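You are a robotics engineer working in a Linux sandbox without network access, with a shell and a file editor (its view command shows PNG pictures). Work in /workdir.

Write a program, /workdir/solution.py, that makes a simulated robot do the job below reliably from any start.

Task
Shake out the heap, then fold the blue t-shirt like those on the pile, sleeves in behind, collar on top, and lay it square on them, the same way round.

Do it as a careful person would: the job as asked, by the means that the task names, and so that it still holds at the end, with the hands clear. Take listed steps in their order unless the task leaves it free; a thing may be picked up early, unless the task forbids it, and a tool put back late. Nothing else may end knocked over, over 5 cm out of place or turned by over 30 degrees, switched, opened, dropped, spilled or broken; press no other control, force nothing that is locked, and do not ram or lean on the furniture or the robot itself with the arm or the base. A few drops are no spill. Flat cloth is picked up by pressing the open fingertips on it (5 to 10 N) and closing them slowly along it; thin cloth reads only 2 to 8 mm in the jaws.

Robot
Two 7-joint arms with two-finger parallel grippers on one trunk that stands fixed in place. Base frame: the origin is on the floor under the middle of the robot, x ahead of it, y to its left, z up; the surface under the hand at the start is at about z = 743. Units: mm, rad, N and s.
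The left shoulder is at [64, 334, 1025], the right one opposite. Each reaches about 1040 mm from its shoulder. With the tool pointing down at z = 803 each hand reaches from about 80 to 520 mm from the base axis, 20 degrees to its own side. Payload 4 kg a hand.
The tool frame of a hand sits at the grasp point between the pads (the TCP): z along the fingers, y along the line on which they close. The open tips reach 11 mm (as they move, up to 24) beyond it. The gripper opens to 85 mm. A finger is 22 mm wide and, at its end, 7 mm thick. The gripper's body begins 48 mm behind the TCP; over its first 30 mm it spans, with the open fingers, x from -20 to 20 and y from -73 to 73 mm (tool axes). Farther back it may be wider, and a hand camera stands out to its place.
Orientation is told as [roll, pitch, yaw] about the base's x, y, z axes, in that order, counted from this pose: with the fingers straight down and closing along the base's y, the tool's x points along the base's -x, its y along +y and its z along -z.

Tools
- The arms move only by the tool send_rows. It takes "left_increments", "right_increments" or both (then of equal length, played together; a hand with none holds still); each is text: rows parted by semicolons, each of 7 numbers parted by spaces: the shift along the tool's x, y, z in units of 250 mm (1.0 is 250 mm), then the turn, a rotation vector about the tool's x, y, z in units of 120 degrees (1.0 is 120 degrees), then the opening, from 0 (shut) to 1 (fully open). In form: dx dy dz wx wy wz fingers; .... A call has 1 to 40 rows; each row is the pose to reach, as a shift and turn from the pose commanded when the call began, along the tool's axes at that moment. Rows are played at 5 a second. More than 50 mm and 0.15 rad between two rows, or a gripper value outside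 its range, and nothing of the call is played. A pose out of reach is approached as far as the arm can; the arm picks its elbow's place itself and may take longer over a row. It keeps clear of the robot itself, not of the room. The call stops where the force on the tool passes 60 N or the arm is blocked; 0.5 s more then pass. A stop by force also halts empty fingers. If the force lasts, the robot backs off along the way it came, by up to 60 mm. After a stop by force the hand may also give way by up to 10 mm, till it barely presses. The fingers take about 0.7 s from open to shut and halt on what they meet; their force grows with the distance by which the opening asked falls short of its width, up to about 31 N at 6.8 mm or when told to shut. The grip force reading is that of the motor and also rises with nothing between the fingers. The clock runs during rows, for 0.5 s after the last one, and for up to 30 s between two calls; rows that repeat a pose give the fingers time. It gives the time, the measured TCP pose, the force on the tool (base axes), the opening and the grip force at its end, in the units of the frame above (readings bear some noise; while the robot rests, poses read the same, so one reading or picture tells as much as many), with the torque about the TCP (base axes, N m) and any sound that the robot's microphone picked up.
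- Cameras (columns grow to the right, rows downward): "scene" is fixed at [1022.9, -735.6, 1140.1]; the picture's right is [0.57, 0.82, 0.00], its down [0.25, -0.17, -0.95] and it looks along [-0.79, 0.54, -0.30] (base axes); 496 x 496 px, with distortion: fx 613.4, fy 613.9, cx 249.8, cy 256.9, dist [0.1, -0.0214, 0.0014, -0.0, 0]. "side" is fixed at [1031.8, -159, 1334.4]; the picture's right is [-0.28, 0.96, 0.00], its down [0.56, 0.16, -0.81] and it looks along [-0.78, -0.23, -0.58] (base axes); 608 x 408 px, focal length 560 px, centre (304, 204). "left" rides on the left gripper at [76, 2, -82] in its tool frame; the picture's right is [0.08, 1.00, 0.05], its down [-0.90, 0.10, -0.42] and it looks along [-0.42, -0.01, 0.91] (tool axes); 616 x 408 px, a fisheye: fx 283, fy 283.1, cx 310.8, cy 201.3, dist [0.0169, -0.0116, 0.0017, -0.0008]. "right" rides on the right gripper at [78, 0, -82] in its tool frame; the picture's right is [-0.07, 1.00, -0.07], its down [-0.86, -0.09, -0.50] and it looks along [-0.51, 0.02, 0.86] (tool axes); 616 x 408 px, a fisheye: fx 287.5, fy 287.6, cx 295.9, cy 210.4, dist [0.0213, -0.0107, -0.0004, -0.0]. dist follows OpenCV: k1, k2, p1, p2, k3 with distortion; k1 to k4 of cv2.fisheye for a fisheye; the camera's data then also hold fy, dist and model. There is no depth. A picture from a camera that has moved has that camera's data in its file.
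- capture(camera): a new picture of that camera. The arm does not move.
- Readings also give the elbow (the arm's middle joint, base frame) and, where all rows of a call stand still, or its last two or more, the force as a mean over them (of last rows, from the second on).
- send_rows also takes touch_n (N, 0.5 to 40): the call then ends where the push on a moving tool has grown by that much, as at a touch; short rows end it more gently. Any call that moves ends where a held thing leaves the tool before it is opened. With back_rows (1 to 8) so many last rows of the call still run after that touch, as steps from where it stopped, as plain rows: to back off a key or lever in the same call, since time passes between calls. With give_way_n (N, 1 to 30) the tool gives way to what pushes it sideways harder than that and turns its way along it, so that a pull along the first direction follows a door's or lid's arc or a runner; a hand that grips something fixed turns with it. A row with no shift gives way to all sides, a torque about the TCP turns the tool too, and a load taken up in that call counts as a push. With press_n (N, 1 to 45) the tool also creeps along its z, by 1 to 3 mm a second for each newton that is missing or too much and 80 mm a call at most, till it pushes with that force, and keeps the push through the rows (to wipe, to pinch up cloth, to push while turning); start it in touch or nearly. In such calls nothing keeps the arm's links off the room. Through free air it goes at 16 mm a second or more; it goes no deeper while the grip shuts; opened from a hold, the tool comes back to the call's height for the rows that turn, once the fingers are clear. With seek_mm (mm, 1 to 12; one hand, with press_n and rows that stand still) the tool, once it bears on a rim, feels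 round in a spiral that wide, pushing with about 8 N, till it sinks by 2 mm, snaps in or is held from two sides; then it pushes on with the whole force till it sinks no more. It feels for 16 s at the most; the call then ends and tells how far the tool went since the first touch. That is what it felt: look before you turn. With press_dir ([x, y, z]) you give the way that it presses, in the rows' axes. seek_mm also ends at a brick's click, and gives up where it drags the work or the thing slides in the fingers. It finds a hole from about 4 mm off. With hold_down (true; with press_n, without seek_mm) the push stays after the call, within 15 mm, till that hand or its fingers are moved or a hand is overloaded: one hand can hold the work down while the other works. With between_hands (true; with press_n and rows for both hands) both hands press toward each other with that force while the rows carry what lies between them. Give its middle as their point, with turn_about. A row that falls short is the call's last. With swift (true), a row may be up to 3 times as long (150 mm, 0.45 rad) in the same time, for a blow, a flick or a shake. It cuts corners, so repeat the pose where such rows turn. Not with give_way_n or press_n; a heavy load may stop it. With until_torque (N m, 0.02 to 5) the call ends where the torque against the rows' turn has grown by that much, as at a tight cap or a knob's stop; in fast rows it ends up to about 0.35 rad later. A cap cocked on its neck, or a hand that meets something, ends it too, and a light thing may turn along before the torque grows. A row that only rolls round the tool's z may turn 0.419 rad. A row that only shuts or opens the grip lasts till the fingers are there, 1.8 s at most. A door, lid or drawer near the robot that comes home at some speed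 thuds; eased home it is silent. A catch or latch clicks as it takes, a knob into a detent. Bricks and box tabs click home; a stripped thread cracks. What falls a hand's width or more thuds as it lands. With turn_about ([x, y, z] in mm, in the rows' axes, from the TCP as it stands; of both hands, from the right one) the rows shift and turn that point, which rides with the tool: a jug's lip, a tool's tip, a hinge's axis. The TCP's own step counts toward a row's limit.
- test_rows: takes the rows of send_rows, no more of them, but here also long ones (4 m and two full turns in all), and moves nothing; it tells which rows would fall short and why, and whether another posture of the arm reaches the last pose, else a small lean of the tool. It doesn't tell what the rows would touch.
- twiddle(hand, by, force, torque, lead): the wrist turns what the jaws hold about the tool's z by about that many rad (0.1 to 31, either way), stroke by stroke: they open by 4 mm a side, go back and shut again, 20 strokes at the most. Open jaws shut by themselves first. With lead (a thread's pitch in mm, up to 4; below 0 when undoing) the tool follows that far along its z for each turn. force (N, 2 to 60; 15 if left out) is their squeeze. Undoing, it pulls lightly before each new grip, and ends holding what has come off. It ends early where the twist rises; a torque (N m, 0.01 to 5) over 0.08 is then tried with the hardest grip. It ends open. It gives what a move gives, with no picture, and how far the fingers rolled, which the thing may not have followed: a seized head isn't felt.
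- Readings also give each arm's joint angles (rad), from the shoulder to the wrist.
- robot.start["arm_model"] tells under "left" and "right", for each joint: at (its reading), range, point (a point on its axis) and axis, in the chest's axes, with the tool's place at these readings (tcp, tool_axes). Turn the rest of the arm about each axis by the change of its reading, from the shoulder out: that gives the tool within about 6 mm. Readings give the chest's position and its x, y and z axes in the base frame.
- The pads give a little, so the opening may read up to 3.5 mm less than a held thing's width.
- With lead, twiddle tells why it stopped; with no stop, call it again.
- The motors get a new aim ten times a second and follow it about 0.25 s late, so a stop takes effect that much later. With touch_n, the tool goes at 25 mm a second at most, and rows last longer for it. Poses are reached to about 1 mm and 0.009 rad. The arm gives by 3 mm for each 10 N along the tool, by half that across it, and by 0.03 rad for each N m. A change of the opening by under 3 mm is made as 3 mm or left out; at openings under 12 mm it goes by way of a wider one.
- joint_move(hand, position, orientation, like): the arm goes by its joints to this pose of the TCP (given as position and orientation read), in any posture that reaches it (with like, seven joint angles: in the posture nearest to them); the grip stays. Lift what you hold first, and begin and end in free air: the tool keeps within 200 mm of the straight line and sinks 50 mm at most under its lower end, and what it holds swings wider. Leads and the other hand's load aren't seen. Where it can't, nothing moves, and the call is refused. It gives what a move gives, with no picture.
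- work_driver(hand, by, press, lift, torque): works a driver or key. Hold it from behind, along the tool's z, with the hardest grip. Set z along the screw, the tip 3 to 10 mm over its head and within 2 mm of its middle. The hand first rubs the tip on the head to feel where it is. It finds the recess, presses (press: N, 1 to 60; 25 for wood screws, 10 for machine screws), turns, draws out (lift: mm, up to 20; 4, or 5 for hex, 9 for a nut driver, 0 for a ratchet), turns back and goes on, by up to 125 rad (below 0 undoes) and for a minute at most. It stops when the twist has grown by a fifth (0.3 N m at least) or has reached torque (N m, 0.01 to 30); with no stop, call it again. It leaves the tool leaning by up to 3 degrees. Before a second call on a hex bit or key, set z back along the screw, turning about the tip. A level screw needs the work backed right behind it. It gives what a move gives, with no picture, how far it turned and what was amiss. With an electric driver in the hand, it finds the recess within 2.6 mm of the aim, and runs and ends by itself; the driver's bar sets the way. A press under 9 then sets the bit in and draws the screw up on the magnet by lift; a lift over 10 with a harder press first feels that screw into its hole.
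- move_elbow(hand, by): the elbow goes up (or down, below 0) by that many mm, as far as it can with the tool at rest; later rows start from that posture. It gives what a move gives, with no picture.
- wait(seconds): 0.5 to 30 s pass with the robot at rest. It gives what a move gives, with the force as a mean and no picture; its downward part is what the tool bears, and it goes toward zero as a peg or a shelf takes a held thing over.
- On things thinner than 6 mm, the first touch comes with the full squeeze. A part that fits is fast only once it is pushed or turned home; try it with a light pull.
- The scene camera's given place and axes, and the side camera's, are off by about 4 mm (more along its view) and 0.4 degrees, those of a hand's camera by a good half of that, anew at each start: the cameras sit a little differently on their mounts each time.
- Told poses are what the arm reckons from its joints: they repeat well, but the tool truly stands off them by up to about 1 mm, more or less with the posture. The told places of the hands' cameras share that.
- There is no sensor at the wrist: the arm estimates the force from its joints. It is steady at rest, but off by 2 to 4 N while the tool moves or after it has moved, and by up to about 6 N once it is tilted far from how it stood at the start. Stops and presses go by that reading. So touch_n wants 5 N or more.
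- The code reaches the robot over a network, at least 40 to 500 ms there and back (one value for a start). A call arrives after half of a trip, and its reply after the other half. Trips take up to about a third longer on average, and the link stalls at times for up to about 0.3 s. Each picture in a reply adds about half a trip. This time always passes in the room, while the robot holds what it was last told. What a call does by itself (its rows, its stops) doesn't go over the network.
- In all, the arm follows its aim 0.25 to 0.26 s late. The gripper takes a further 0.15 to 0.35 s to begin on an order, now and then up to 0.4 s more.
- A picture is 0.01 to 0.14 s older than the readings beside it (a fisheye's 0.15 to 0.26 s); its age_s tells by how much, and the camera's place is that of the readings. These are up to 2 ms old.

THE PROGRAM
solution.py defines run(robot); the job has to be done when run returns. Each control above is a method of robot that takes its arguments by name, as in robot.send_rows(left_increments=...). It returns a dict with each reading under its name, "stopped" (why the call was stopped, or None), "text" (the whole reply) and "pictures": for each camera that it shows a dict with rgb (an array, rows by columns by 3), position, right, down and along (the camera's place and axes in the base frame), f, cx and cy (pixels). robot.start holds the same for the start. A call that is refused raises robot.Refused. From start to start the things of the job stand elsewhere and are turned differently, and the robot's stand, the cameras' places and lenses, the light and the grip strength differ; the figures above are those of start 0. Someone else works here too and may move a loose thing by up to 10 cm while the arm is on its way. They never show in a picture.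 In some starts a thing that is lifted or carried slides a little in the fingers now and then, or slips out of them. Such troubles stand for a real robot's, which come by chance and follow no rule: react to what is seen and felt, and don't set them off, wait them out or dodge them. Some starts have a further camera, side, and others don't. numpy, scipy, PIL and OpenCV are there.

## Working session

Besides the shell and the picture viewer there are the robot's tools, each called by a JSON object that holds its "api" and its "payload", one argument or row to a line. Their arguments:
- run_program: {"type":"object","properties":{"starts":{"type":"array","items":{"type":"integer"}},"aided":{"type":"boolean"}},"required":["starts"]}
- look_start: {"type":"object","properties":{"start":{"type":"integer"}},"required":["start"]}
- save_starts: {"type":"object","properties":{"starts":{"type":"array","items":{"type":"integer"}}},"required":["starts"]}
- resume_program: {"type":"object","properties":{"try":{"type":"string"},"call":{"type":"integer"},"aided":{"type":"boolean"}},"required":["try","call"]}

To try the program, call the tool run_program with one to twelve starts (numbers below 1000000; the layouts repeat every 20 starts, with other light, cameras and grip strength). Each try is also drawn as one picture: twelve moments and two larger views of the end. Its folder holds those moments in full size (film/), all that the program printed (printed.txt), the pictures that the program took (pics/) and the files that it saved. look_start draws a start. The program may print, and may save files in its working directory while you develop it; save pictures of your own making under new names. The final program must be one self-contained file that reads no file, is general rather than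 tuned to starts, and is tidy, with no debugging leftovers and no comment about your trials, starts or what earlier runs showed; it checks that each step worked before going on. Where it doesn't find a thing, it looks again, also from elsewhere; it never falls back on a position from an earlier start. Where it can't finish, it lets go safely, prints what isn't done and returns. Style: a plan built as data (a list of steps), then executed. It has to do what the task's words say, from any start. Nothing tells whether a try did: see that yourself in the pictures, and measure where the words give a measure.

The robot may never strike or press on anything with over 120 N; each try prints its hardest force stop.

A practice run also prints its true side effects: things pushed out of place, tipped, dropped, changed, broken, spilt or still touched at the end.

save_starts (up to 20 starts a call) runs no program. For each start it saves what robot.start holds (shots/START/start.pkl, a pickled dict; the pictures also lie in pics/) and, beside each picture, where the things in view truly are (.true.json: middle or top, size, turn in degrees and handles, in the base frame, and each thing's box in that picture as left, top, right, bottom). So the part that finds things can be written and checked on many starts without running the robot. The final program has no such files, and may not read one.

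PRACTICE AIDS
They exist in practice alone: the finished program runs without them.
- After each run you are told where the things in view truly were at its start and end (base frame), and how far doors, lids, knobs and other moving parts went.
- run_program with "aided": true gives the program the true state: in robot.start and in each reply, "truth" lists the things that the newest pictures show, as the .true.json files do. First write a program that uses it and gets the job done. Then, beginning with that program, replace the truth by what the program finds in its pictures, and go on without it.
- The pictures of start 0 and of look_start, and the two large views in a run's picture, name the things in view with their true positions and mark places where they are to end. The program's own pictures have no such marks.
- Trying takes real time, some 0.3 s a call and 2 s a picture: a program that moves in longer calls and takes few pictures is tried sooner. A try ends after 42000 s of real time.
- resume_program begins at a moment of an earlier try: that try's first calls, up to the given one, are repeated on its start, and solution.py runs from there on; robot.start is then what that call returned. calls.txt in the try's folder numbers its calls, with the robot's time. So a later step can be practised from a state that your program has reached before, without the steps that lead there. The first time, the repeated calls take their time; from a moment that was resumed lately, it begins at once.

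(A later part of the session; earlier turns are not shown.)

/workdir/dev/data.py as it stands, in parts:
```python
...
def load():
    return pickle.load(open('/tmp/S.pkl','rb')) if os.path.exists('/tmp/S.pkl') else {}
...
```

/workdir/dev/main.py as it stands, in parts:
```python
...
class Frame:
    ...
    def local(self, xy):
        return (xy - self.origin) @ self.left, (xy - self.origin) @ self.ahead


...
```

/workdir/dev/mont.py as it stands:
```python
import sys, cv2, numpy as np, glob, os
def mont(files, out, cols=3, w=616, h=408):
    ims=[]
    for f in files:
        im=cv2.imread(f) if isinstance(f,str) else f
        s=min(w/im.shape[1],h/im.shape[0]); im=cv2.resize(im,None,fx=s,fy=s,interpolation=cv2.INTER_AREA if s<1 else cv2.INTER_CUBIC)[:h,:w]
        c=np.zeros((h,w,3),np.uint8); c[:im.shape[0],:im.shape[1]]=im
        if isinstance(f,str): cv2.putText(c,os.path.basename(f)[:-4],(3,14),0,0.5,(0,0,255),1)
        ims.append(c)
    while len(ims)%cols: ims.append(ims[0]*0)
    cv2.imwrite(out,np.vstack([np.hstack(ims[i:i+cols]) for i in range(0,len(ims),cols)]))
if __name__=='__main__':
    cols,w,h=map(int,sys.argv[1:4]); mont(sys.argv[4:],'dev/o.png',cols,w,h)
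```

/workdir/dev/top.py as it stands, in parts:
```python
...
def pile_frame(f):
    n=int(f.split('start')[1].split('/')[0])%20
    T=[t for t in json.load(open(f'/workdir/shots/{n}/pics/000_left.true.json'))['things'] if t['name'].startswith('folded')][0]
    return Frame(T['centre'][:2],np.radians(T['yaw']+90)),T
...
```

```bash
cd /workdir && cat dev/top.py; python3 dev/top.py runs/019*/top*.pkl; for s in 67 70 73 74; do echo == $s; sed -n '/STEP fold in the first/,$p' runs/019_start$s/log.txt | grep -v 'w85.[0-9] J[-0-9.,]* $' | cut -c1-170; done
```

```text
"""top.py pkl... : true state of the stacked shirt in the pile's frame"""
import sys,pickle,json,numpy as np
sys.path.insert(0,'/workdir/dev')
from main import Frame
def pile_frame(f):
    n=int(f.split('start')[1].split('/')[0])%20
    T=[t for t in json.load(open(f'/workdir/shots/{n}/pics/000_left.true.json'))['things'] if t['name'].startswith('folded')][0]
    return Frame(T['centre'][:2],np.radians(T['yaw']+90)),T
if __name__=='__main__':
  for f in sys.argv[1:]:
    cams,table=pickle.load(open(f,'rb')); fr,T=pile_frame(f)
    t=[t for t in cams[0]['truth'] if t['name']=='blue t-shirt'][0]
    L=lambda p: [int(round(v)) for v in fr.local(np.array(p[:2]))]
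    print(f[5:-4],'box',[L(c) for c in t['corners']],'own',[L(c) for c in t['own_corners']],'N',L(t['neck']),'top',int(t['top_z']-table-49),t['lies_open'])
  if len(sys.argv)==2: print(t,T)
019_start67/top12 box [[-103, -99], [-74, 67], [98, 60], [91, -115]] own [[49, 68], [-72, 55], [-47, -35], [51, -16]] N [-2, 60] top 53 0.24
019_start67/top13 box [[-105, -88], [-78, 84], [96, 72], [90, -103]] own [[43, 79], [-72, 67], [-45, -24], [51, -5]] N [0, 65] top 42 0.25
019_start70/top15 box [[105, -123], [-100, -94], [-95, 61], [99, 75]] own [[62, 75], [-55, 72], [-3, 4], [13, -46]] N [10, 66] top 43 0.27
019_start70/top16 box [[105, -111], [-101, -83], [-90, 88], [106, 74]] own [[67, 89], [-53, 82], [-6, 21], [14, -26]] N [10, 87] top 40 0.28
019_start73/top18 box [[103, -111], [-91, -99], [-70, 77], [98, 73]] own [[55, 66], [-31, 75], [-6, -23], [57, -12]] N [11, 61] top 47 0.25
019_start73/top19 box [[108, -99], [-88, -84], [-67, 103], [100, 97]] own [[55, 95], [-32, 99], [-5, 1], [56, 9]] N [13, 84] top 37 0.27
019_start74/top17 box [[99, -98], [-100, -92], [-107, 57], [99, 90]] own [[94, 89], [-64, 64], [7, -51], [-26, -46]] N [2, 42] top 54 0.27
== 67
STEP fold in the first sleeve
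  193 R1417 r[453, -201, 771] e1 F-0.1 w30.5 J0.1,0.6,-0.0 
  195 R1446 r[453, -201, 736] e6 F11.3 w3.9 J0.0,0.5,-0.0 
  198 R1486 r[511, -333, 754] e1 F0.8 w3.9 J-0.3,1.1,0.9 
  201 R1512 r[521, -351, 816] e2 F-0.6 w40.0 J-0.3,1.3,0.9 
 truth map 7 [[694, -86, 740], [861, -343, 742], [631, -484, 738], [484, -308, 761], [436, -394, 740]] 0.69 779.00
side -1 165.02 [139.8 147.3 123.1 100.6  88.1  85.6  83.   86.5  90.9  96. ]
  215 R1525 r[682, -109, 771] e1 F0.4 w33.9 J-0.2,1.2,0.1 
  218 R1556 r[682, -109, 736] e5 F5.8 w2.0 J-0.2,1.1,0.1 
  221 R1591 r[773, -172, 753] e1 F0.0 w2.0 J-0.4,1.4,0.5 
  223 R1605 r[782, -191, 816] e1 F0.2 w40.0 J-0.4,1.7,0.4 
  226 R1607 l[464, 293, 1037] e2 F1.0 w85.1 J0.9,1.4,0.3 r[593, -324, 1067] e1 F-0.7 w84.8 J-0.2,1.0,-0.1 
  228 R1609 l[464, 293, 1037] e2 F0.6 w85.1 J0.9,1.4,0.3 r[502, -421, 1067] e1 F0.3 w84.8 J-0.1,1.0,0.0 
  231 R1612 l[464, 293, 1037] e2 F0.2 w85.1 J0.9,1.4,0.3 r[699, -197, 1067] e2 F0.0 w84.8 J-0.3,1.2,-0.1 
 truth map 8 [[790, -157, 760], [864, -346, 743], [631, -484, 738], [500, -301, 762], [441, -384, 741]] 0.68 768.00
hem 60.59 [92.3 93.7 91.1 91.2 91.1 93.4 89.3 91.9 94.5 95. ]
STEP fold in the second sleeve
  234 R1615 r[605, -489, 771] e1 F-0.5 w30.5 J-0.4,0.9,0.8 
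  237 R1658 r[605, -489, 736] e5 F7.7 w4.5 J-0.3,0.9,0.8 
  240 R1802 r[534, -375, 762] e1 F-0.1 w3.6 J0.4,0.4,-0.5 
  242 R1843 r[524, -357, 824] e1 F-0.5 w40.3 J0.3,0.6,-0.5 
 truth map 9 [[790, -157, 760], [836, -360, 740], [554, -386, 752], [500, -301, 762], [441, -384, 741]] 0.54 771.00
side 1 159.64 [147.4 142.6 114.9 100.7  96.2  93.6  92.8  87.4  89.   86.3]
  253 R1852 r[815, -353, 771] e1 F0.5 w34.4 J0.0,1.3,0.4 
  256 R1885 r[815, -353, 736] e4 F4.4 w2.0 J0.0,1.3,0.4 
  259 R1941 r[812, -247, 753] e1 F-0.2 w2.0 J0.3,0.9,0.1 
  261 R1961 r[802, -229, 814] e1 F0.4 w40.0 J0.3,1.0,0.1 
 truth map 10 [[789, -140, 756], [839, -245, 756], [574, -384, 749], [506, -302, 762], [452, -389, 741]] 0.54 769.00
hem 62.57 [91.1 92.2 93.3 94.  95.  97.2 96.2 97.9 99.2 96.5]
STEP fold the hem up to the collar
  270 R1969 l[766, -133, 771] e0 F0.2 w31.9 J0.5,0.9,0.7 r[831, -261, 771] e1 F-0.3 w31.9 J0.5,1.2,-1.1 
  273 R2015 l[766, -133, 736] e5 F3.7 w3.6 J0.5,0.9,0.7 r[831, -261, 736] e6 F5.1 w5.6 J0.5,1.2,-1.1 
  277 R2117 l[480, -297, 772] e2 F-1.1 w3.6 J0.5,0.6,0.5 r[547, -424, 772] e1 F0.6 w5.3 J0.3,0.8,-0.4 
  279 R2143 l[471, -301, 837] e1 F-1.8 w40.3 J0.5,0.7,0.4 r[538, -429, 837] e1 F0.1 w40.0 J0.3,0.9,-0.4 
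 truth map 11 [[451, -333, 764], [545, -422, 777], [582, -380, 746], [516, -302, 752], [461, -388, 741]] 0.27 793.00
packet [  3.1 295. ] -0.93 201.01 222.91 [  3.5 406.9]
SETBACK the folded shirt is not the size of the others
STEP turn the shirt over onto the pile
pile [572.   84.6] 0.00 177.28 215.98 777.43 [  2.1 -20.3]
  293 R2177 l[444, -317, 771] e1 F-2.4 w54.3 J0.5,0.5,0.4 r[509, -441, 771] e1 F-0.7 w54.0 J0.3,0.6,-0.5 
  297 R2301 l[468, -304, 736] e7 F5.2 w6.4 J0.4,0.4,0.5 r[533, -428, 736] e7 F11.5 w5.3 J0.2,0.6,-0.5 
stack 163.86 -130.47
  304 R2464 l[452, 155, 986] e3 F-1.6 w5.9 J0.4,1.2,1.8 r[452, 15, 986] e1 F0.5 w4.8 J0.5,1.4,-2.1 
  308 R2570 l[605, 155, 812] e3 F-0.4 w5.9 J0.3,1.5,1.8 r[605, 15, 812] e1 F-0.1 w5.3 J0.3,1.7,-2.0 
  311 R2617 l[665, 155, 907] e3 F-1.0 w30.0 J0.3,1.9,1.5 r[665, 15, 907] e2 F-0.3 w30.0 J0.3,1.6,-1.9 
STEP smooth it and see that it lies square
pile [566.8  83.1] 3.19 189.13 206.78 822.81 [  3.  -31.2]
 truth top 12 [[643, 131, 801], [628, 10, 799], [538, 37, 815], [559, 134, 800], [634, 80, 800]] 0.24 839.00
motif -0.26 -36.52 -18.30 [-1.5 -5.2] 3.19
  324 R2634 l[590, 157, 827] e3 F-0.9 w0.0 J0.3,1.1,2.1 r[590, 13, 827] e1 F0.5 w0.0 J0.5,1.2,-1.9 
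  326 R2678 l[624, 157, 787] e4 F3.0 w0.0 J0.3,1.1,2.1 r[624, 13, 787] e6 F10.6 w0.0 J0.4,1.3,-1.9 
  327 R2720 l[639, 157, 907] e3 F-1.3 w0.0 J0.3,1.3,1.9 r[639, 13, 907] e1 F0.2 w0.0 J0.4,1.6,-2.0 
pile [572.8  80.8] 2.20 192.84 195.39 820.36 [  3.4 -11.4]
 truth top 13 [[654, 125, 797], [640, 10, 789], [549, 38, 816], [570, 134, 798], [639, 82, 788]] 0.25 828.00
motif -0.80 -10.65 -18.30 [-3.8  0.8] 2.20
overhang 14.00
== 70
STEP fold in the first sleeve
  346 R2746 r[377, -355, 783] e1 F-1.2 w29.5 J-0.1,0.4,0.3 
  349 R2798 r[377, -355, 748] e5 F9.5 w4.1 J-0.1,0.3,0.2 
  352 R2878 r[467, -517, 766] e0 F-1.9 w3.6 J-0.4,1.3,1.2 
  355 R2914 r[478, -534, 828] e1 F-2.0 w39.6 J-0.4,1.5,1.2 
  368 R2924 l[464, 294, 1049] e3 F-1.0 w85.2 J0.7,1.4,0.2 r[602, -324, 1079] e1 F-0.3 w84.7 J-0.3,1.1,-0.1 
 truth map 10 [[678, -275, 756], [798, -479, 751], [569, -716, 751], [461, -511, 776], [387, -577, 753]] 0.75 777.00
side -1 188.99 [122.  116.1 110.  105.6 104.4 101.5  97.7  94.4  93.4  90.9]
  371 R2927 r[644, -274, 783] e1 F0.5 w34.1 J-0.4,1.0,0.2 
  374 R2958 r[644, -274, 748] e6 F7.0 w4.8 J-0.3,0.9,0.2 
  377 R3008 r[704, -318, 765] e1 F-2.5 w3.1 J-0.5,1.6,0.6 
  380 R3032 r[714, -335, 828] e1 F-1.8 w40.3 J-0.5,1.9,0.6 
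 truth map 11 [[726, -313, 759], [800, -478, 751], [568, -716, 751], [475, -500, 776], [390, -559, 753]] 0.72 784.00
hem 30.46 [ 75.6  85.   90.6  94.   96.2  96.8  97.1  99.3 102.1 102.1]
STEP fold in the second sleeve
  393 R3043 r[583, -683, 783] e1 F-0.3 w30.0 J-0.4,1.1,1.2 
  396 R3079 r[583, -683, 748] e4 F6.2 w3.1 J-0.4,1.1,1.2 
  400 R3127 r[467, -517, 774] e1 F-0.1 w3.1 J0.7,-0.1,-0.3 
  403 R3145 r[456, -499, 836] e2 F0.8 w40.1 J0.5,0.3,-0.2 
 truth map 12 [[725, -314, 758], [783, -476, 767], [447, -535, 783], [474, -499, 772], [390, -559, 753]] 0.55 792.00
side 1 198.79 [139.1 133.6 124.2 114.2 103.1  90.4  88.2  93.2  95.9  96.9]
  416 R3155 r[767, -489, 783] e0 F-0.6 w34.3 J-0.1,1.4,0.8 
  418 R3183 r[767, -489, 748] e6 F3.7 w1.9 J-0.1,1.4,0.8 
  422 R3221 r[751, -393, 765] e0 F2.0 w1.9 J0.3,0.7,0.2 
  425 R3236 r[740, -376, 827] e1 F-0.1 w40.1 J0.3,0.8,0.2 
 truth map 13 [[720, -285, 759], [766, -384, 779], [474, -531, 784], [487, -497, 772], [406, -564, 752]] 0.56 789.00
hem 46.94 [ 87.   93.7  97.1 100.8 100.  101.  101.5 103.  104.2 106.1]
STEP fold the hem up to the collar
  438 R3249 l[697, -285, 783] e1 F-0.1 w31.7 J0.3,0.8,0.3 r[771, -408, 783] e2 F0.5 w31.9 J0.4,1.5,-0.8 
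  442 R3280 l[697, -285, 748] e6 F3.2 w3.6 J0.3,0.7,0.3 r[771, -408, 748] e6 F6.9 w2.9 J0.4,1.4,-0.8 
  446 R3330 l[426, -465, 784] e1 F1.1 w3.6 J0.5,0.9,-0.2 r[503, -587, 784] e1 F-1.5 w2.4 J0.4,0.8,-0.2 
  448 R3350 l[418, -471, 849] e1 F-2.5 w40.3 J0.5,0.9,-0.2 r[494, -593, 849] e1 F-0.8 w40.3 J0.4,1.0,-0.2 
 truth map 14 [[399, -504, 776], [467, -587, 778], [480, -526, 774], [494, -496, 771], [413, -563, 752]] 0.29 799.00
packet [  3.4 293.6] 4.02 198.39 226.43 [  2.8 403.2]
STEP turn the shirt over onto the pile
pile [479.  -99.2] -5.44 176.49 216.45 789.45 [  4.  -21.4]
  465 R3377 l[393, -489, 783] e1 F-0.5 w54.5 J0.4,0.8,-0.0 r[467, -608, 783] e1 F-1.7 w54.5 J0.4,0.8,0.0 
  470 R3445 l[416, -475, 748] e9 F7.0 w4.8 J0.4,0.7,0.0 r[490, -593, 748] e8 F12.5 w7.7 J0.3,0.7,0.0 
stack 160.65 -128.79
  477 R3546 l[367, -18, 995] e2 F-0.4 w4.3 J-0.0,1.0,1.5 r[354, -158, 995] e1 F0.0 w7.2 J0.4,1.2,-2.1 
  481 R3620 l[517, -33, 824] e2 F0.3 w4.3 J-0.0,1.2,1.7 r[504, -172, 824] e1 F-1.0 w7.2 J0.4,1.3,-1.7 
  484 R3670 l[577, -38, 919] e3 F-0.3 w30.5 J0.0,1.6,1.5 r[564, -178, 919] e1 F-1.0 w30.5 J0.4,1.7,-1.7 
STEP smooth it and see that it lies square
  489 R3673 l[464, 294, 1049] e3 F-1.3 w85.2 J0.6,1.4,0.1 r[444, -119, 1079] e2 F-1.0 w82.8 J-0.0,1.0,0.0 
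  491 R3675 l[464, 294, 1049] e3 F-1.3 w85.2 J0.6,1.4,0.1 r[440, -266, 1079] e1 F0.3 w82.8 J0.1,1.0,0.0 
pile [473.3 -91.4] -3.95 204.25 211.78 826.54 [  9.1 -31.3]
 truth top 15 [[560, -47, 811], [543, -162, 808], [482, -103, 804], [434, -81, 804], [545, -97, 807]] 0.27 842.00
motif 15.50 -37.98 -19.35 [ 7.3 -6.5] 1.49
  498 R3681 l[503, -29, 839] e1 F1.3 w0.0 J-0.0,0.8,1.7 r[489, -173, 839] e2 F-0.7 w0.0 J0.2,0.9,-1.9 
  500 R3710 l[536, -32, 799] e7 F7.5 w0.0 J-0.0,0.8,1.7 r[523, -176, 799] e7 F15.2 w0.0 J0.2,0.8,-1.8 
  502 R3731 l[551, -34, 919] e2 F-0.8 w0.0 J0.1,1.1,1.5 r[538, -177, 919] e1 F-1.3 w0.0 J0.3,1.1,-1.8 
pile [478.9 -92.3] -3.43 210.91 203.51 820.46 [ 9.9 -9.4]
 truth top 16 [[575, -43, 801], [553, -162, 804], [498, -107, 804], [454, -82, 804], [566, -100, 801]] 0.28 839.00
motif 16.47 -10.49 -19.35 [ 6.9 -0.7] 2.01
overhang 21.24
SETBACK the shirt does not lie square on the pile
  514 R3742 l[490, 294, 1149] e3 F-1.7 w45.1 J0.6,1.7,0.2 
  517 R3744 r[440, -266, 1179] e2 F-1.1 w45.1 J0.0,1.4,0.0 
== 73
STEP fold in the first sleeve
  448 R3643 r[395, -415, 775] e2 F-0.2 w30.1 J0.1,0.5,0.7 
  451 R3674 r[395, -415, 740] e6 F12.4 w6.8 J0.1,0.4,0.7 
  454 R3715 r[451, -550, 758] e1 F0.9 w4.9 J-0.1,1.3,1.4 
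  456 R3737 r[460, -569, 820] e1 F0.3 w39.6 J-0.1,1.5,1.3 
 truth map 13 [[635, -313, 746], [803, -562, 744], [571, -755, 748], [411, -544, 763], [377, -615, 747]] 0.72 784.00
side -1 168.33 [134.4 148.8 136.2 114.8  96.   87.   86.1  87.   89.7  92.4]
  468 R3747 r[623, -332, 775] e2 F-0.9 w34.0 J-0.0,0.9,0.4 
  471 R3770 r[623, -332, 740] e4 F6.2 w5.2 J-0.0,0.8,0.4 
  474 R3799 r[716, -395, 757] e1 F0.0 w2.3 J-0.2,1.6,0.7 
  476 R3810 r[725, -414, 821] e1 F-0.3 w40.3 J-0.2,1.9,0.7 
 truth map 14 [[733, -388, 754], [804, -562, 744], [569, -756, 749], [430, -534, 761], [384, -606, 745]] 0.69 777.00
hem 58.27 [93.3 87.  91.5 94.2 96.  96.  94.2 91.5 91.5 91.5]
STEP fold in the second sleeve
  488 R3820 r[557, -739, 775] e2 F0.1 w30.1 J-0.2,1.1,1.3 
  491 R3841 r[557, -739, 740] e5 F5.8 w5.6 J-0.2,1.1,1.3 
  494 R3866 r[462, -571, 766] e1 F0.4 w2.0 J0.6,-0.0,0.3 
  496 R3879 r[452, -553, 828] e1 F-1.7 w40.0 J0.7,0.2,0.3 
  498 R3880 l[464, 294, 1041] e2 F-0.3 w83.2 J1.2,1.4,0.4 r[540, -536, 1071] e2 F-1.3 w84.8 J0.5,1.1,0.2 
  500 R3883 l[464, 294, 1041] e2 F0.3 w83.2 J1.2,1.4,0.4 r[387, -505, 1071] e1 F-0.1 w84.8 J0.5,1.0,-0.1 
  503 R3885 l[464, 294, 1041] e2 F0.3 w83.2 J1.2,1.4,0.4 r[626, -407, 1071] e2 F-0.9 w84.8 J0.4,1.1,0.2 
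 truth map 15 [[733, -388, 754], [804, -566, 743], [471, -580, 768], [430, -535, 760], [385, -606, 744]] 0.58 781.00
side 1 193.74 [156.2 143.7 133.  125.8 118.7 114.2 105.3 101.7  99.   93.7]
  506 R3888 r[784, -573, 775] e1 F1.4 w33.7 J0.2,1.3,0.8 
  510 R3915 r[784, -573, 740] e4 F3.9 w2.3 J0.2,1.2,0.8 
  513 R3948 r[753, -471, 757] e2 F-1.1 w2.3 J0.5,0.4,0.6 
  515 R3962 r[744, -452, 818] e1 F-0.9 w40.3 J0.6,0.5,0.6 
  518 R3964 l[464, 294, 1041] e2 F0.4 w83.2 J1.2,1.4,0.4 r[542, -512, 1071] e1 F-0.6 w84.8 J0.8,1.1,0.2 
  520 R3966 l[464, 294, 1041] e2 F0.1 w83.2 J1.2,1.4,0.4 r[385, -504, 1071] e1 F-1.0 w84.8 J0.7,1.0,-0.2 
 truth map 16 [[734, -384, 754], [770, -462, 759], [475, -579, 764], [431, -535, 760], [386, -606, 747]] 0.53 781.00
hem 63.97 [ 90.1  92.7  94.5  96.3  97.2 100.8 101.7 103.5 103.5  95.4]
STEP fold the hem up to the collar
  525 R3973 l[697, -373, 775] e1 F1.8 w32.4 J0.7,0.6,0.5 r[773, -495, 775] e1 F0.7 w32.4 J0.7,1.4,-0.7 
  528 R4001 l[697, -373, 740] e4 F5.9 w7.6 J0.7,0.5,0.6 r[773, -495, 740] e6 F5.4 w5.9 J0.6,1.4,-0.7 
  533 R4075 l[415, -516, 776] e2 F0.6 w7.2 J0.8,0.8,0.1 r[479, -646, 776] e1 F0.5 w3.6 J0.6,0.9,-0.0 
  535 R4090 l[406, -521, 841] e3 F1.1 w40.0 J0.9,0.8,0.1 r[470, -650, 841] e1 F-2.3 w39.6 J0.7,1.1,-0.1 
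  540 R4095 l[464, 294, 1041] e5 F-0.4 w84.8 J1.3,1.4,0.5 r[432, -547, 1071] e1 F-1.1 w83.2 J0.7,1.0,0.1 
 truth map 17 [[374, -564, 753], [422, -637, 763], [482, -577, 763], [437, -534, 756], [393, -606, 747]] 0.28 786.00
packet [  7.  303.4] 3.18 199.53 220.56 [  3.9 413.6]
STEP turn the shirt over onto the pile
  544 R4098 l[464, 294, 1041] e5 F-0.4 w84.8 J1.3,1.4,0.5 r[468, -167, 1071] e1 F-1.1 w83.2 J0.2,1.0,0.0 
  546 R4099 l[464, 294, 1041] e5 F-0.6 w84.8 J1.3,1.4,0.5 r[465, -314, 1071] e1 F-0.7 w83.2 J0.3,1.0,0.0 
pile [ 504.4 -151.1] 7.19 178.08 215.68 783.79 [  1.8 -20.2]
  552 R4109 l[380, -538, 775] e2 F1.5 w54.4 J0.8,0.7,0.2 r[442, -664, 775] e2 F1.0 w53.3 J0.6,0.9,0.2 
  555 R4143 l[404, -526, 740] e7 F5.4 w7.2 J0.8,0.6,0.3 r[466, -651, 740] e8 F14.3 w8.5 J0.6,0.8,0.2 
stack 161.23 -128.23
  562 R4245 l[378, -96, 990] e3 F-0.9 w6.5 J0.7,0.9,1.3 r[396, -235, 990] e2 F-1.4 w7.6 J1.0,1.2,-1.5 
  565 R4310 l[528, -78, 819] e3 F1.9 w6.5 J0.5,1.3,1.6 r[546, -216, 819] e1 F0.1 w7.6 J0.7,1.5,-1.3 
  568 R4341 l[588, -70, 914] e3 F-1.3 w30.4 J0.5,1.6,1.4 r[605, -209, 914] e1 F-1.2 w29.5 J0.7,1.8,-1.4 
STEP smooth it and see that it lies square
  572 R4344 l[464, 294, 1041] e4 F1.6 w85.1 J1.3,1.4,0.4 r[467, -166, 1071] e1 F-1.3 w84.8 J0.4,1.0,0.0 
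  575 R4346 l[464, 294, 1041] e4 F1.7 w85.1 J1.3,1.4,0.4 r[464, -313, 1071] e1 F-0.8 w84.8 J0.5,1.0,-0.0 
pile [ 497.8 -148.6] 7.07 204.65 208.14 820.69 [ 11.3 -32.3]
 truth top 18 [[564, -90, 811], [583, -175, 808], [483, -162, 796], [486, -98, 800], [564, -135, 807]] 0.25 838.00
motif 14.67 -38.54 -18.23 [ 3.3 -6.3] -0.12
  580 R4351 l[512, -78, 834] e3 F2.2 w0.0 J0.5,0.9,1.7 r[530, -221, 834] e1 F0.6 w0.0 J0.6,1.0,-1.3 
  582 R4369 l[547, -73, 794] e5 F3.7 w0.0 J0.5,0.9,1.8 r[565, -216, 794] e5 F8.7 w0.0 J0.6,1.0,-1.2 
  584 R4393 l[562, -71, 914] e3 F0.1 w0.0 J0.6,1.1,1.5 r[580, -214, 914] e1 F-1.0 w0.0 J0.7,1.2,-1.3 
pile [ 505.  -144.3] 8.97 205.85 200.23 816.86 [  9.1 -11.9]
 truth top 19 [[593, -87, 809], [607, -173, 805], [507, -158, 797], [507, -96, 800], [587, -130, 806]] 0.27 828.00
motif 15.43 -10.77 -18.23 [6.7 1.4] 1.78
overhang 18.28
SETBACK the shirt does not lie square on the pile
  594 R4403 l[490, 294, 1141] e5 F-0.5 w44.8 J1.2,1.8,0.4 
  595 R4404 l[464, 294, 1041] e4 F1.1 w84.8 J1.3,1.4,0.4 
  597 R4405 r[464, -313, 1171] e1 F-0.1 w45.2 J0.4,1.4,-0.0 
== 74
STEP fold in the first sleeve
  403 R3008 r[400, -345, 778] e2 F0.1 w30.0 J0.2,0.5,0.6 
  406 R3045 r[400, -345, 743] e4 F10.1 w4.0 J0.2,0.4,0.6 
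  409 R3099 r[497, -533, 761] e1 F-0.3 w2.4 J0.0,1.4,1.4 
  411 R3117 r[508, -550, 823] e1 F-0.9 w40.4 J0.0,1.6,1.3 
 truth map 12 [[718, -288, 764], [821, -484, 755], [619, -685, 748], [502, -561, 759], [411, -572, 748]] 0.70 780.00
side -1 204.02 [101.3 102.   98.9  96.6  95.6  92.2  87.9  88.6  87.9  90.9]
  422 R3129 r[696, -296, 778] e1 F-0.4 w34.4 J0.1,1.1,0.5 
  425 R3156 r[696, -296, 743] e6 F7.9 w5.6 J0.1,1.0,0.5 
  428 R3186 r[724, -313, 760] e1 F-1.7 w3.6 J-0.1,1.5,0.7 
  431 R3206 r[734, -331, 823] e1 F0.7 w39.6 J-0.1,1.8,0.7 
 truth map 13 [[740, -296, 772], [826, -490, 755], [618, -685, 749], [509, -550, 759], [414, -561, 748]] 0.70 781.00
hem 8.48 [88.6 94.8 95.4 94.9 94.7 94.3 91.7 92.2 91.9 94.5]
STEP fold in the second sleeve
  443 R3216 r[590, -673, 778] e1 F0.0 w30.4 J-0.1,1.1,1.3 
  446 R3242 r[590, -673, 743] e4 F6.0 w2.8 J-0.1,1.0,1.3 
  449 R3272 r[502, -540, 769] e1 F-0.7 w2.8 J0.6,0.0,0.4 
  451 R3283 r[492, -522, 831] e1 F0.1 w40.0 J0.7,0.2,0.4 
 truth map 14 [[740, -296, 772], [826, -494, 754], [511, -516, 782], [509, -552, 754], [415, -561, 749]] 0.62 782.00
side 1 175.44 [162.  160.1 153.2 149.7 142.8 133.4 122.7 114.8 106.2 100.2]
  463 R3293 r[815, -524, 778] e2 F0.6 w34.0 J0.2,1.3,0.7 
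  465 R3310 r[815, -524, 743] e3 F6.5 w2.0 J0.2,1.2,0.8 
  468 R3331 r[780, -410, 760] e0 F0.2 w2.0 J0.6,0.4,0.7 
  470 R3339 r[769, -392, 821] e1 F-1.4 w40.0 J0.6,0.5,0.7 
 truth map 15 [[737, -280, 769], [799, -408, 753], [523, -515, 781], [521, -551, 755], [427, -565, 748]] 0.56 781.00
hem 69.12 [ 97.   98.2  98.5  99.8 101.8 103.5 105.5 106.5 107.6 103. ]
STEP fold the hem up to the collar
  482 R3353 l[734, -301, 778] e1 F-0.6 w31.6 J0.5,0.7,0.4 r[795, -432, 778] e1 F0.8 w31.6 J0.7,1.4,-0.7 
  485 R3397 l[734, -301, 743] e5 F3.6 w5.2 J0.5,0.7,0.4 r[795, -432, 743] e6 F6.0 w5.6 J0.8,1.4,-0.7 
  489 R3460 l[453, -476, 779] e2 F1.3 w4.8 J0.6,0.8,-0.2 r[525, -601, 779] e1 F1.2 w5.6 J0.7,1.0,0.2 
  491 R3475 l[444, -481, 844] e0 F-1.0 w40.0 J0.6,0.9,-0.2 r[516, -606, 844] e1 F-0.1 w40.4 J0.7,1.1,0.2 
 truth map 16 [[378, -493, 765], [482, -611, 773], [524, -504, 765], [531, -547, 753], [438, -560, 749]] 0.29 785.00
packet [  7.6 304.9] 0.51 211.06 219.82 [  7.5 406.2]
SETBACK the folded shirt is not the size of the others
STEP turn the shirt over onto the pile
pile [603.5 -94.2] 33.19 179.78 217.66 776.72 [  2.3 -20.3]
  507 R3502 l[417, -495, 778] e1 F-0.2 w54.0 J0.6,0.8,0.0 r[487, -616, 778] e1 F-1.8 w54.4 J0.7,0.9,0.2 
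  510 R3555 l[440, -482, 743] e10 F6.4 w6.8 J0.5,0.7,0.1 r[510, -603, 743] e8 F14.5 w6.4 J0.7,0.9,0.2 
stack 152.03 -128.95
  516 R3666 l[466, -101, 974] e1 F-0.9 w6.8 J0.5,0.7,0.7 r[542, -218, 974] e1 F0.8 w5.2 J0.9,1.4,-0.8 
  520 R3738 l[584, -23, 812] e1 F0.9 w6.8 J0.1,0.9,1.4 r[661, -140, 812] e1 F1.6 w5.2 J0.8,1.7,-1.1 
  522 R3768 l[635, 10, 907] e1 F-1.7 w29.6 J0.2,1.2,1.2 r[711, -107, 907] e2 F-1.5 w30.0 J0.7,1.6,-1.2 
STEP smooth it and see that it lies square
pile [600. -95.] 123.18 194.41 202.43 833.29 [49.8 -6. ]
 truth top 17 [[627, 34, 821], [690, -113, 801], [555, -114, 812], [577, -139, 820], [636, -69, 800]] 0.27 848.00
motif -4.77 -53.15 -18.34 [ 1.2 -3.3] -0.01
  532 R3784 l[566, -33, 827] e1 F-0.2 w0.0 J0.1,0.4,1.1 r[644, -153, 827] e1 F1.5 w0.0 J0.8,1.3,-0.9 
  534 R3819 l[607, -6, 787] e16 F17.4 w0.0 J0.0,0.4,1.2 r[686, -126, 787] e14 F21.7 w0.0 J0.8,1.3,-1.0 clock: 533.9 left_position: [596.7, -3.8, 826.0] left_orientation: 
SETBACK a move was cut short
  536 R3870 l[603, -13, 900] e15 F-1.7 w45.2 J0.2,0.6,1.0 clock: 536.1 left_position: [600.9, 1.3, 910.8] left_orientation: [-0.002, 0.482, 2.152] left_force: [-1.5, -1.7
  538 R3909 l[606, -7, 987] e1 F0.1 w45.2 J0.3,0.9,0.9 
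  543 R3992 r[686, -129, 900] e16 F-0.6 w45.6 J0.8,1.5,-1.0 clock: 543.1 left_position: [466.2, 293.4, 1055.8] left_orientation: [0.003, -0.003, 3.038] left_force: [-2.1,
  545 R3994 l[490, 294, 1144] e2 F0.5 w45.2 J0.7,1.8,0.2 
  548 R3996 r[686, -126, 985] e1 F-1.6 w45.6 J0.8,1.7,-1.1 
  552 R3999 r[409, -785, 1044] e4 F-0.2 w82.8 J0.8,1.7,0.3 
```

View /workdir/dev/o.png

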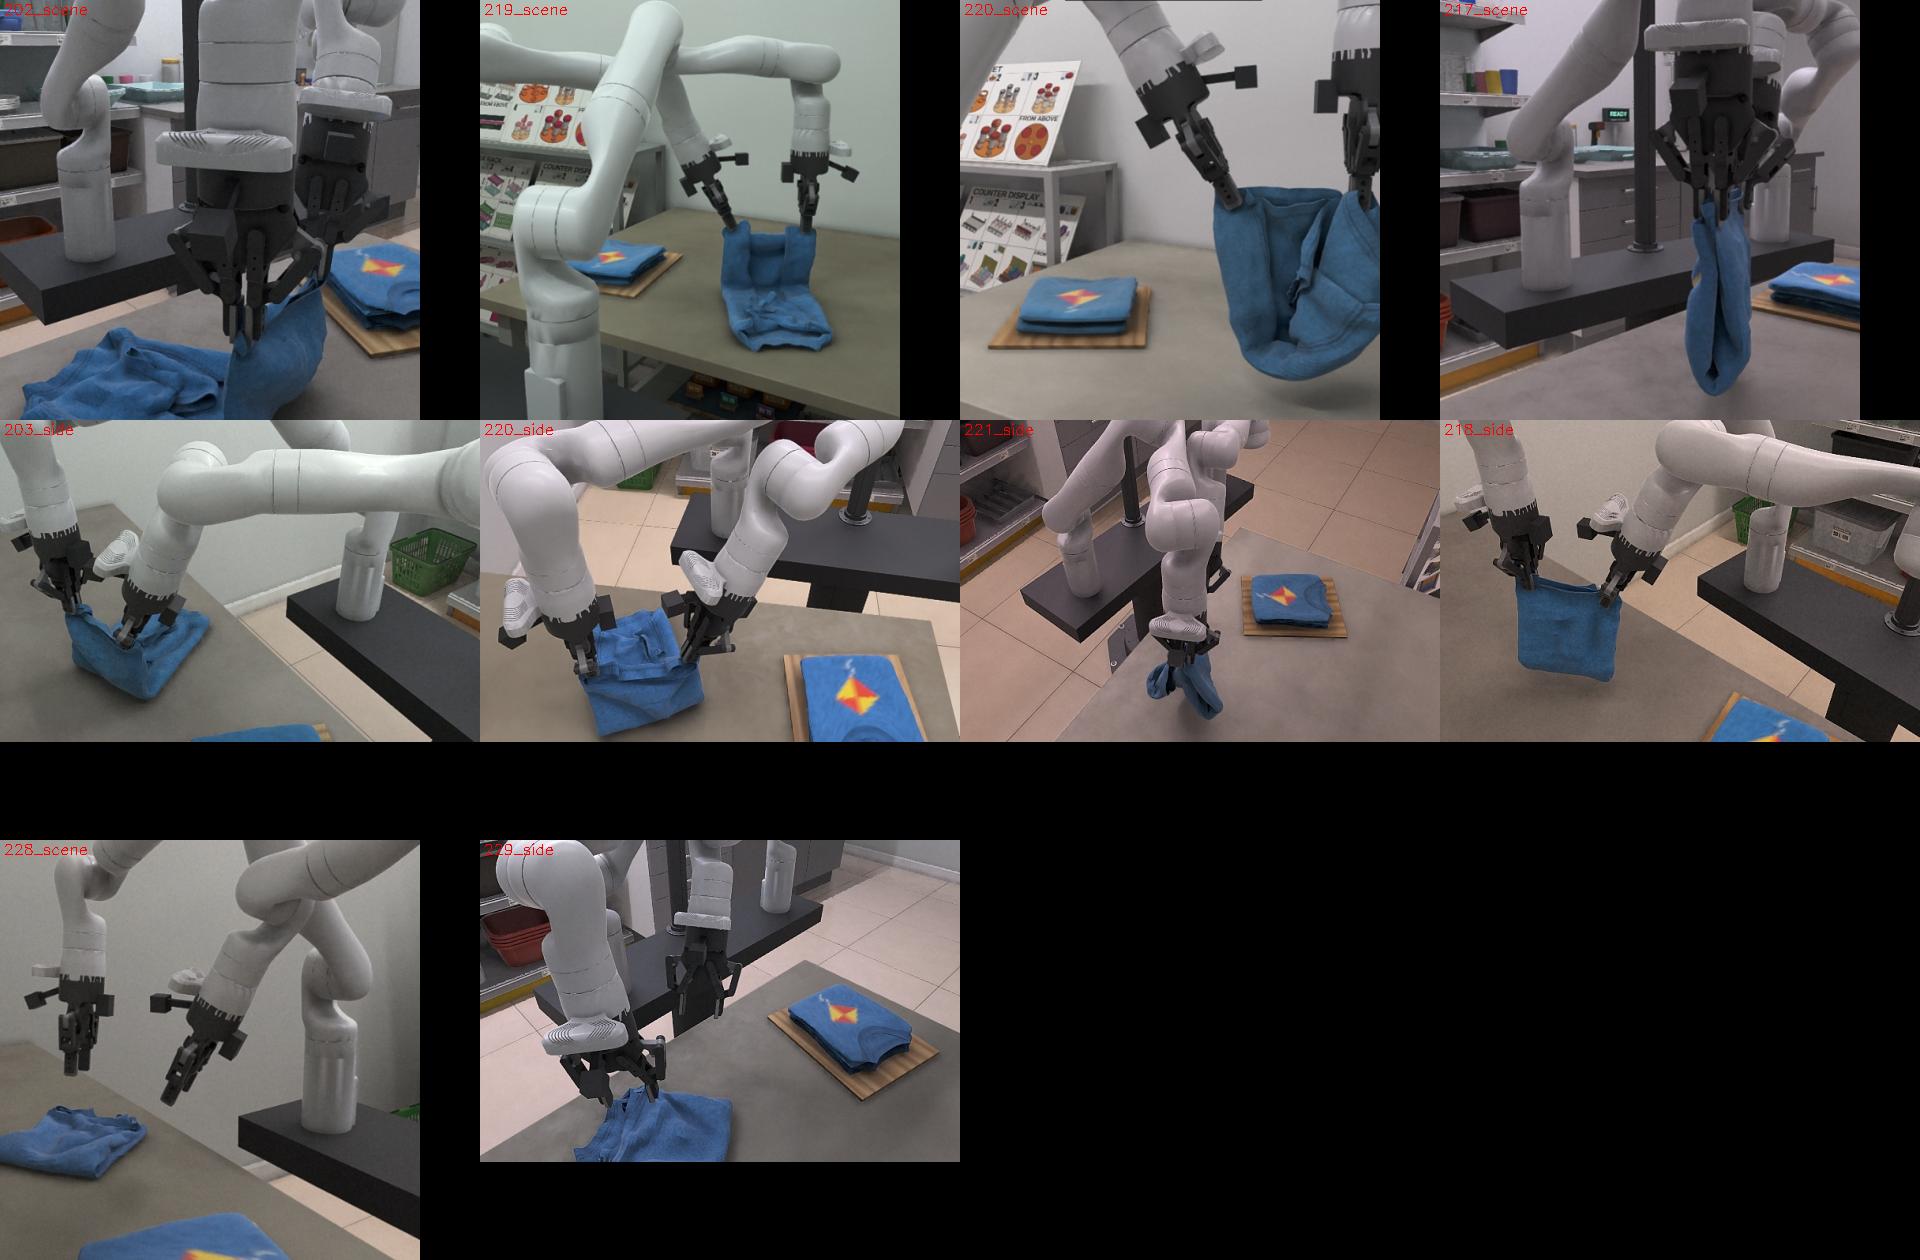

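```bash
cd /workdir && cat > dev/tv.py <<'EOF'
"""tv.py COLS SIZE pkl... : top views of the pile, in the pile's frame (1 px = 300/SIZE mm)"""
import sys,pickle,numpy as np,cv2
sys.path.insert(0,'/workdir/dev')
from top import pile_frame
from mont import mont
def view(f,S,z=None):
    cams,table=pickle.load(open(f,'rb')); fr,T=pile_frame(f); c=cams[0]
    g=(np.arange(S)-S/2)*-320/S; V,U=np.meshgrid(g,g,indexing='ij')
    P=fr.origin+U[...,None]*fr.left+V[...,None]*fr.ahead
    rays=np.dstack([P,np.full(U.shape,table+(z or 75))])-c['position']
    x,y,d=(rays@c[k] for k in('right','down','along')); off=np.hypot(x,y)+1e-9; th=np.arctan2(off,d)
    s=th*np.polyval([*c['dist'][::-1],1],th**2)/off
    im=cv2.remap(c['rgb'][...,::-1],(c['f']*x*s+c['cx']).astype('f4'),(c['fy']*y*s+c['cy']).astype('f4'),cv2.INTER_CUBIC).copy()
    px=lambda u,v:(int(S/2-u*S/320),int(S/2-v*S/320))
    cv2.rectangle(im,px(94.5,114.5),px(-94.5,-114.5),(0,255,0),1)
    for t in c.get('truth') or []:
        if t['name']=='blue t-shirt':
            for n,p in zip('hhssN',t['own_corners']+[t['neck']]): cv2.putText(im,n,tuple(np.add(px(*fr.local(np.array(p[:2]))),(-4,4))),0,0.45,(0,255,255),1)
    cv2.putText(im,f[5:-4].replace('_start',':'),(3,14),0,0.5,(0,0,255),1)
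    return im
if __name__=='__main__':
    S=int(sys.argv[2]); mont([view(f,S) for f in sys.argv[3:]],'/workdir/dev/o.png',int(sys.argv[1]),S,S)
EOF
python3 dev/tv.py 4 420 runs/019*/top*.pkl; cp dev/o.png dev/o1.png; for s in 67 70 73 74; do ls runs/019_start$s/pics/*_s*.png | tail -7 | tr '\n' ' '; echo; done
```

```text
runs/019_start67/pics/175_scene.png runs/019_start67/pics/176_side.png runs/019_start67/pics/185_scene.png runs/019_start67/pics/192_side.png runs/019_start67/pics/193_scene.png runs/019_start67/pics/201_side.png runs/019_start67/pics/202_scene.png 
runs/019_start70/pics/239_scene.png runs/019_start70/pics/246_side.png runs/019_start70/pics/247_scene.png runs/019_start70/pics/255_side.png runs/019_start70/pics/256_scene.png runs/019_start70/pics/257_scene.png runs/019_start70/pics/258_side.png 
runs/019_start73/pics/293_scene.png runs/019_start73/pics/300_side.png runs/019_start73/pics/301_scene.png runs/019_start73/pics/309_side.png runs/019_start73/pics/310_scene.png runs/019_start73/pics/311_scene.png runs/019_start73/pics/312_side.png 
runs/019_start74/pics/288_scene.png runs/019_start74/pics/289_side.png runs/019_start74/pics/297_scene.png runs/019_start74/pics/304_side.png runs/019_start74/pics/305_scene.png runs/019_start74/pics/308_scene.png runs/019_start74/pics/309_side.png 
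```

View /workdir/dev/o1.png

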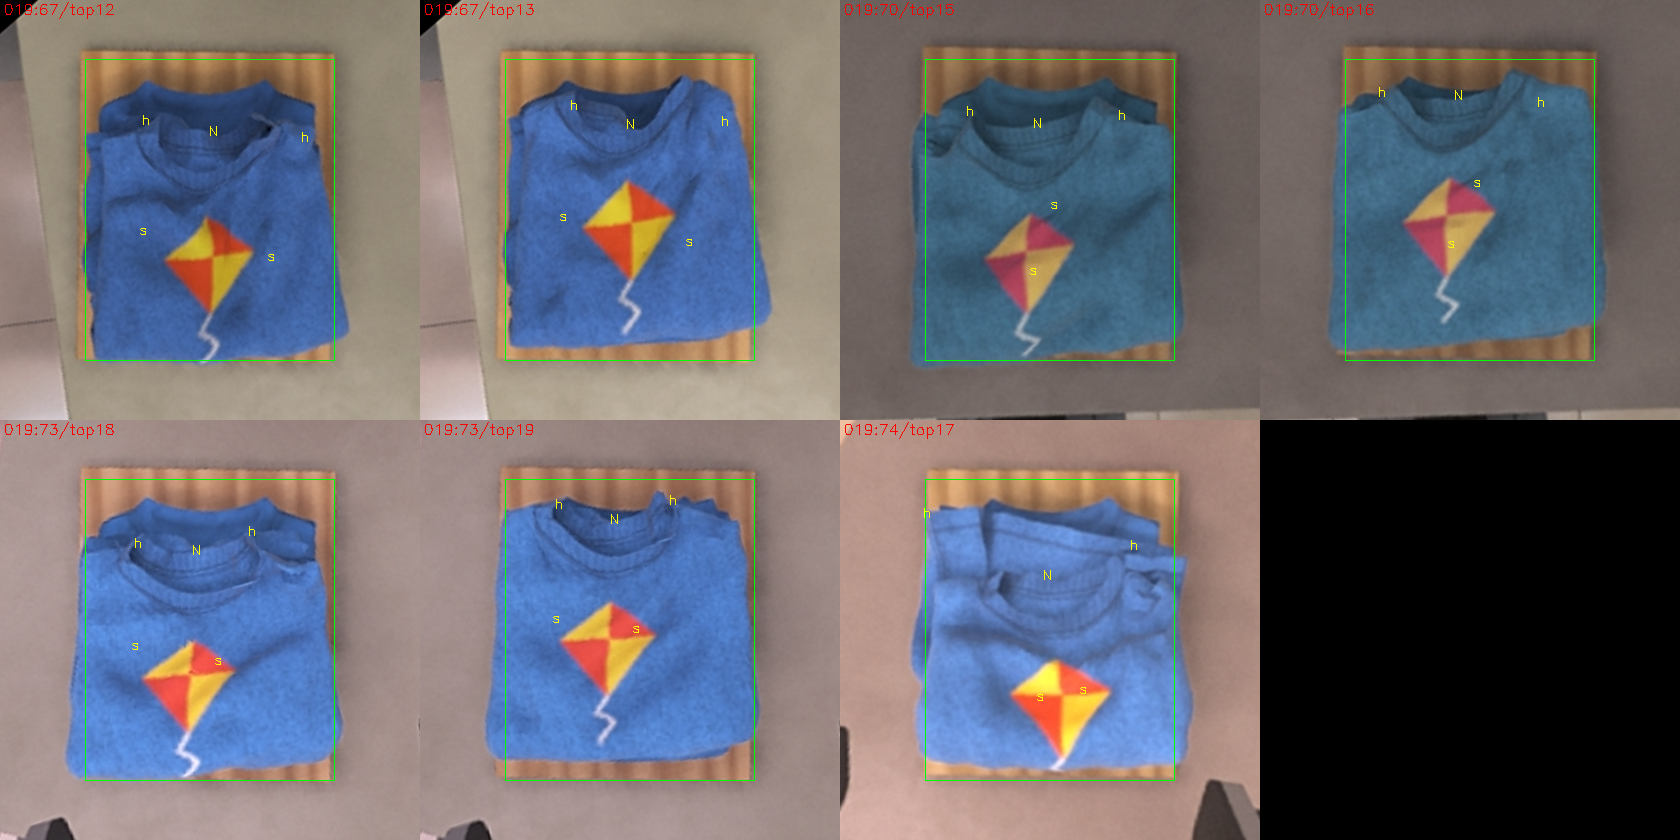

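```bash
cd /workdir && cat dev/crop.py; cat > dev/sv.py <<'EOF'
"""sv.py COLS W png... : fixed-camera pictures cropped round the pile"""
import sys,json,numpy as np,cv2
sys.path.insert(0,'/workdir/dev')
from top import pile_frame
from mont import mont
def crop(f,W,R=190,dz=40):
    c=json.load(open(f[:-4]+'.json')); fr,T=pile_frame(f); p=np.array([*fr.origin,T['centre'][2]+dz])-c['position']
    d=p@c['along']; x,y=c['cx']+c['f']*(p@c['right'])/d,c['cy']+c['f']*(p@c['down'])/d; s=W/(2*R*c['f']/d)
    im=cv2.warpAffine(cv2.imread(f),np.array([[s,0,W/2-s*x],[0,s,W*.4-s*y]]),(W,int(W*.8)),flags=cv2.INTER_CUBIC)
    cv2.putText(im,f[5:-4].replace('_start',':').replace('pics/',''),(3,14),0,0.5,(0,0,255),1); return im
if __name__=='__main__':
    W=int(sys.argv[2]); mont([crop(f,W) for f in sys.argv[3:]],'/workdir/dev/o.png',int(sys.argv[1]),W,int(W*.8))
EOF
R=runs/019_start; python3 dev/sv.py 5 390 ${R}67/pics/{185_scene,192_side,193_scene,201_side,202_scene}.png ${R}70/pics/{239_scene,246_side,247_scene,255_side,256_scene}.png ${R}73/pics/{293_scene,300_side,301_scene,309_side,310_scene}.png ${R}74/pics/{297_scene,304_side,305_scene,309_side,308_scene}.png
```

```text
"""crop.py run x y z radius files-suffixes... : crops the pictures round a world point"""
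import sys,json,glob,cv2,numpy as np
sys.path.insert(0,'/workdir/dev')
from mont import mont
P=np.array(sys.argv[1:4],float); r=float(sys.argv[4]); ims=[]
for f in sys.argv[5:]:
    name=f[:-4].split('_')[-1]
    import os
    j=f[:-4]+'.json'
    c=json.load(open(j if os.path.exists(j) else f"shots/{int(f.split('start')[1].split('/')[0])%20}/pics/000_{name}.json"))
    p=P-c['position']; x,y,z=p@c['right'],p@c['down'],p@c['along']; q=np.hypot(x,y); s=np.arctan2(q,z)/q if name in('left','right') else 1/z
    u,v,w=int(c['cx']+c['f']*x*s),int(c['cy']+c['f']*y*s),int(c['f']*r/np.linalg.norm(p))
    ims.append(np.pad(cv2.imread(f),((w,w),(w,w),(0,0)))[v:v+2*w,u:u+2*w])
mont(ims,'/workdir/dev/o.png',min(5,len(ims)),330,330)
```

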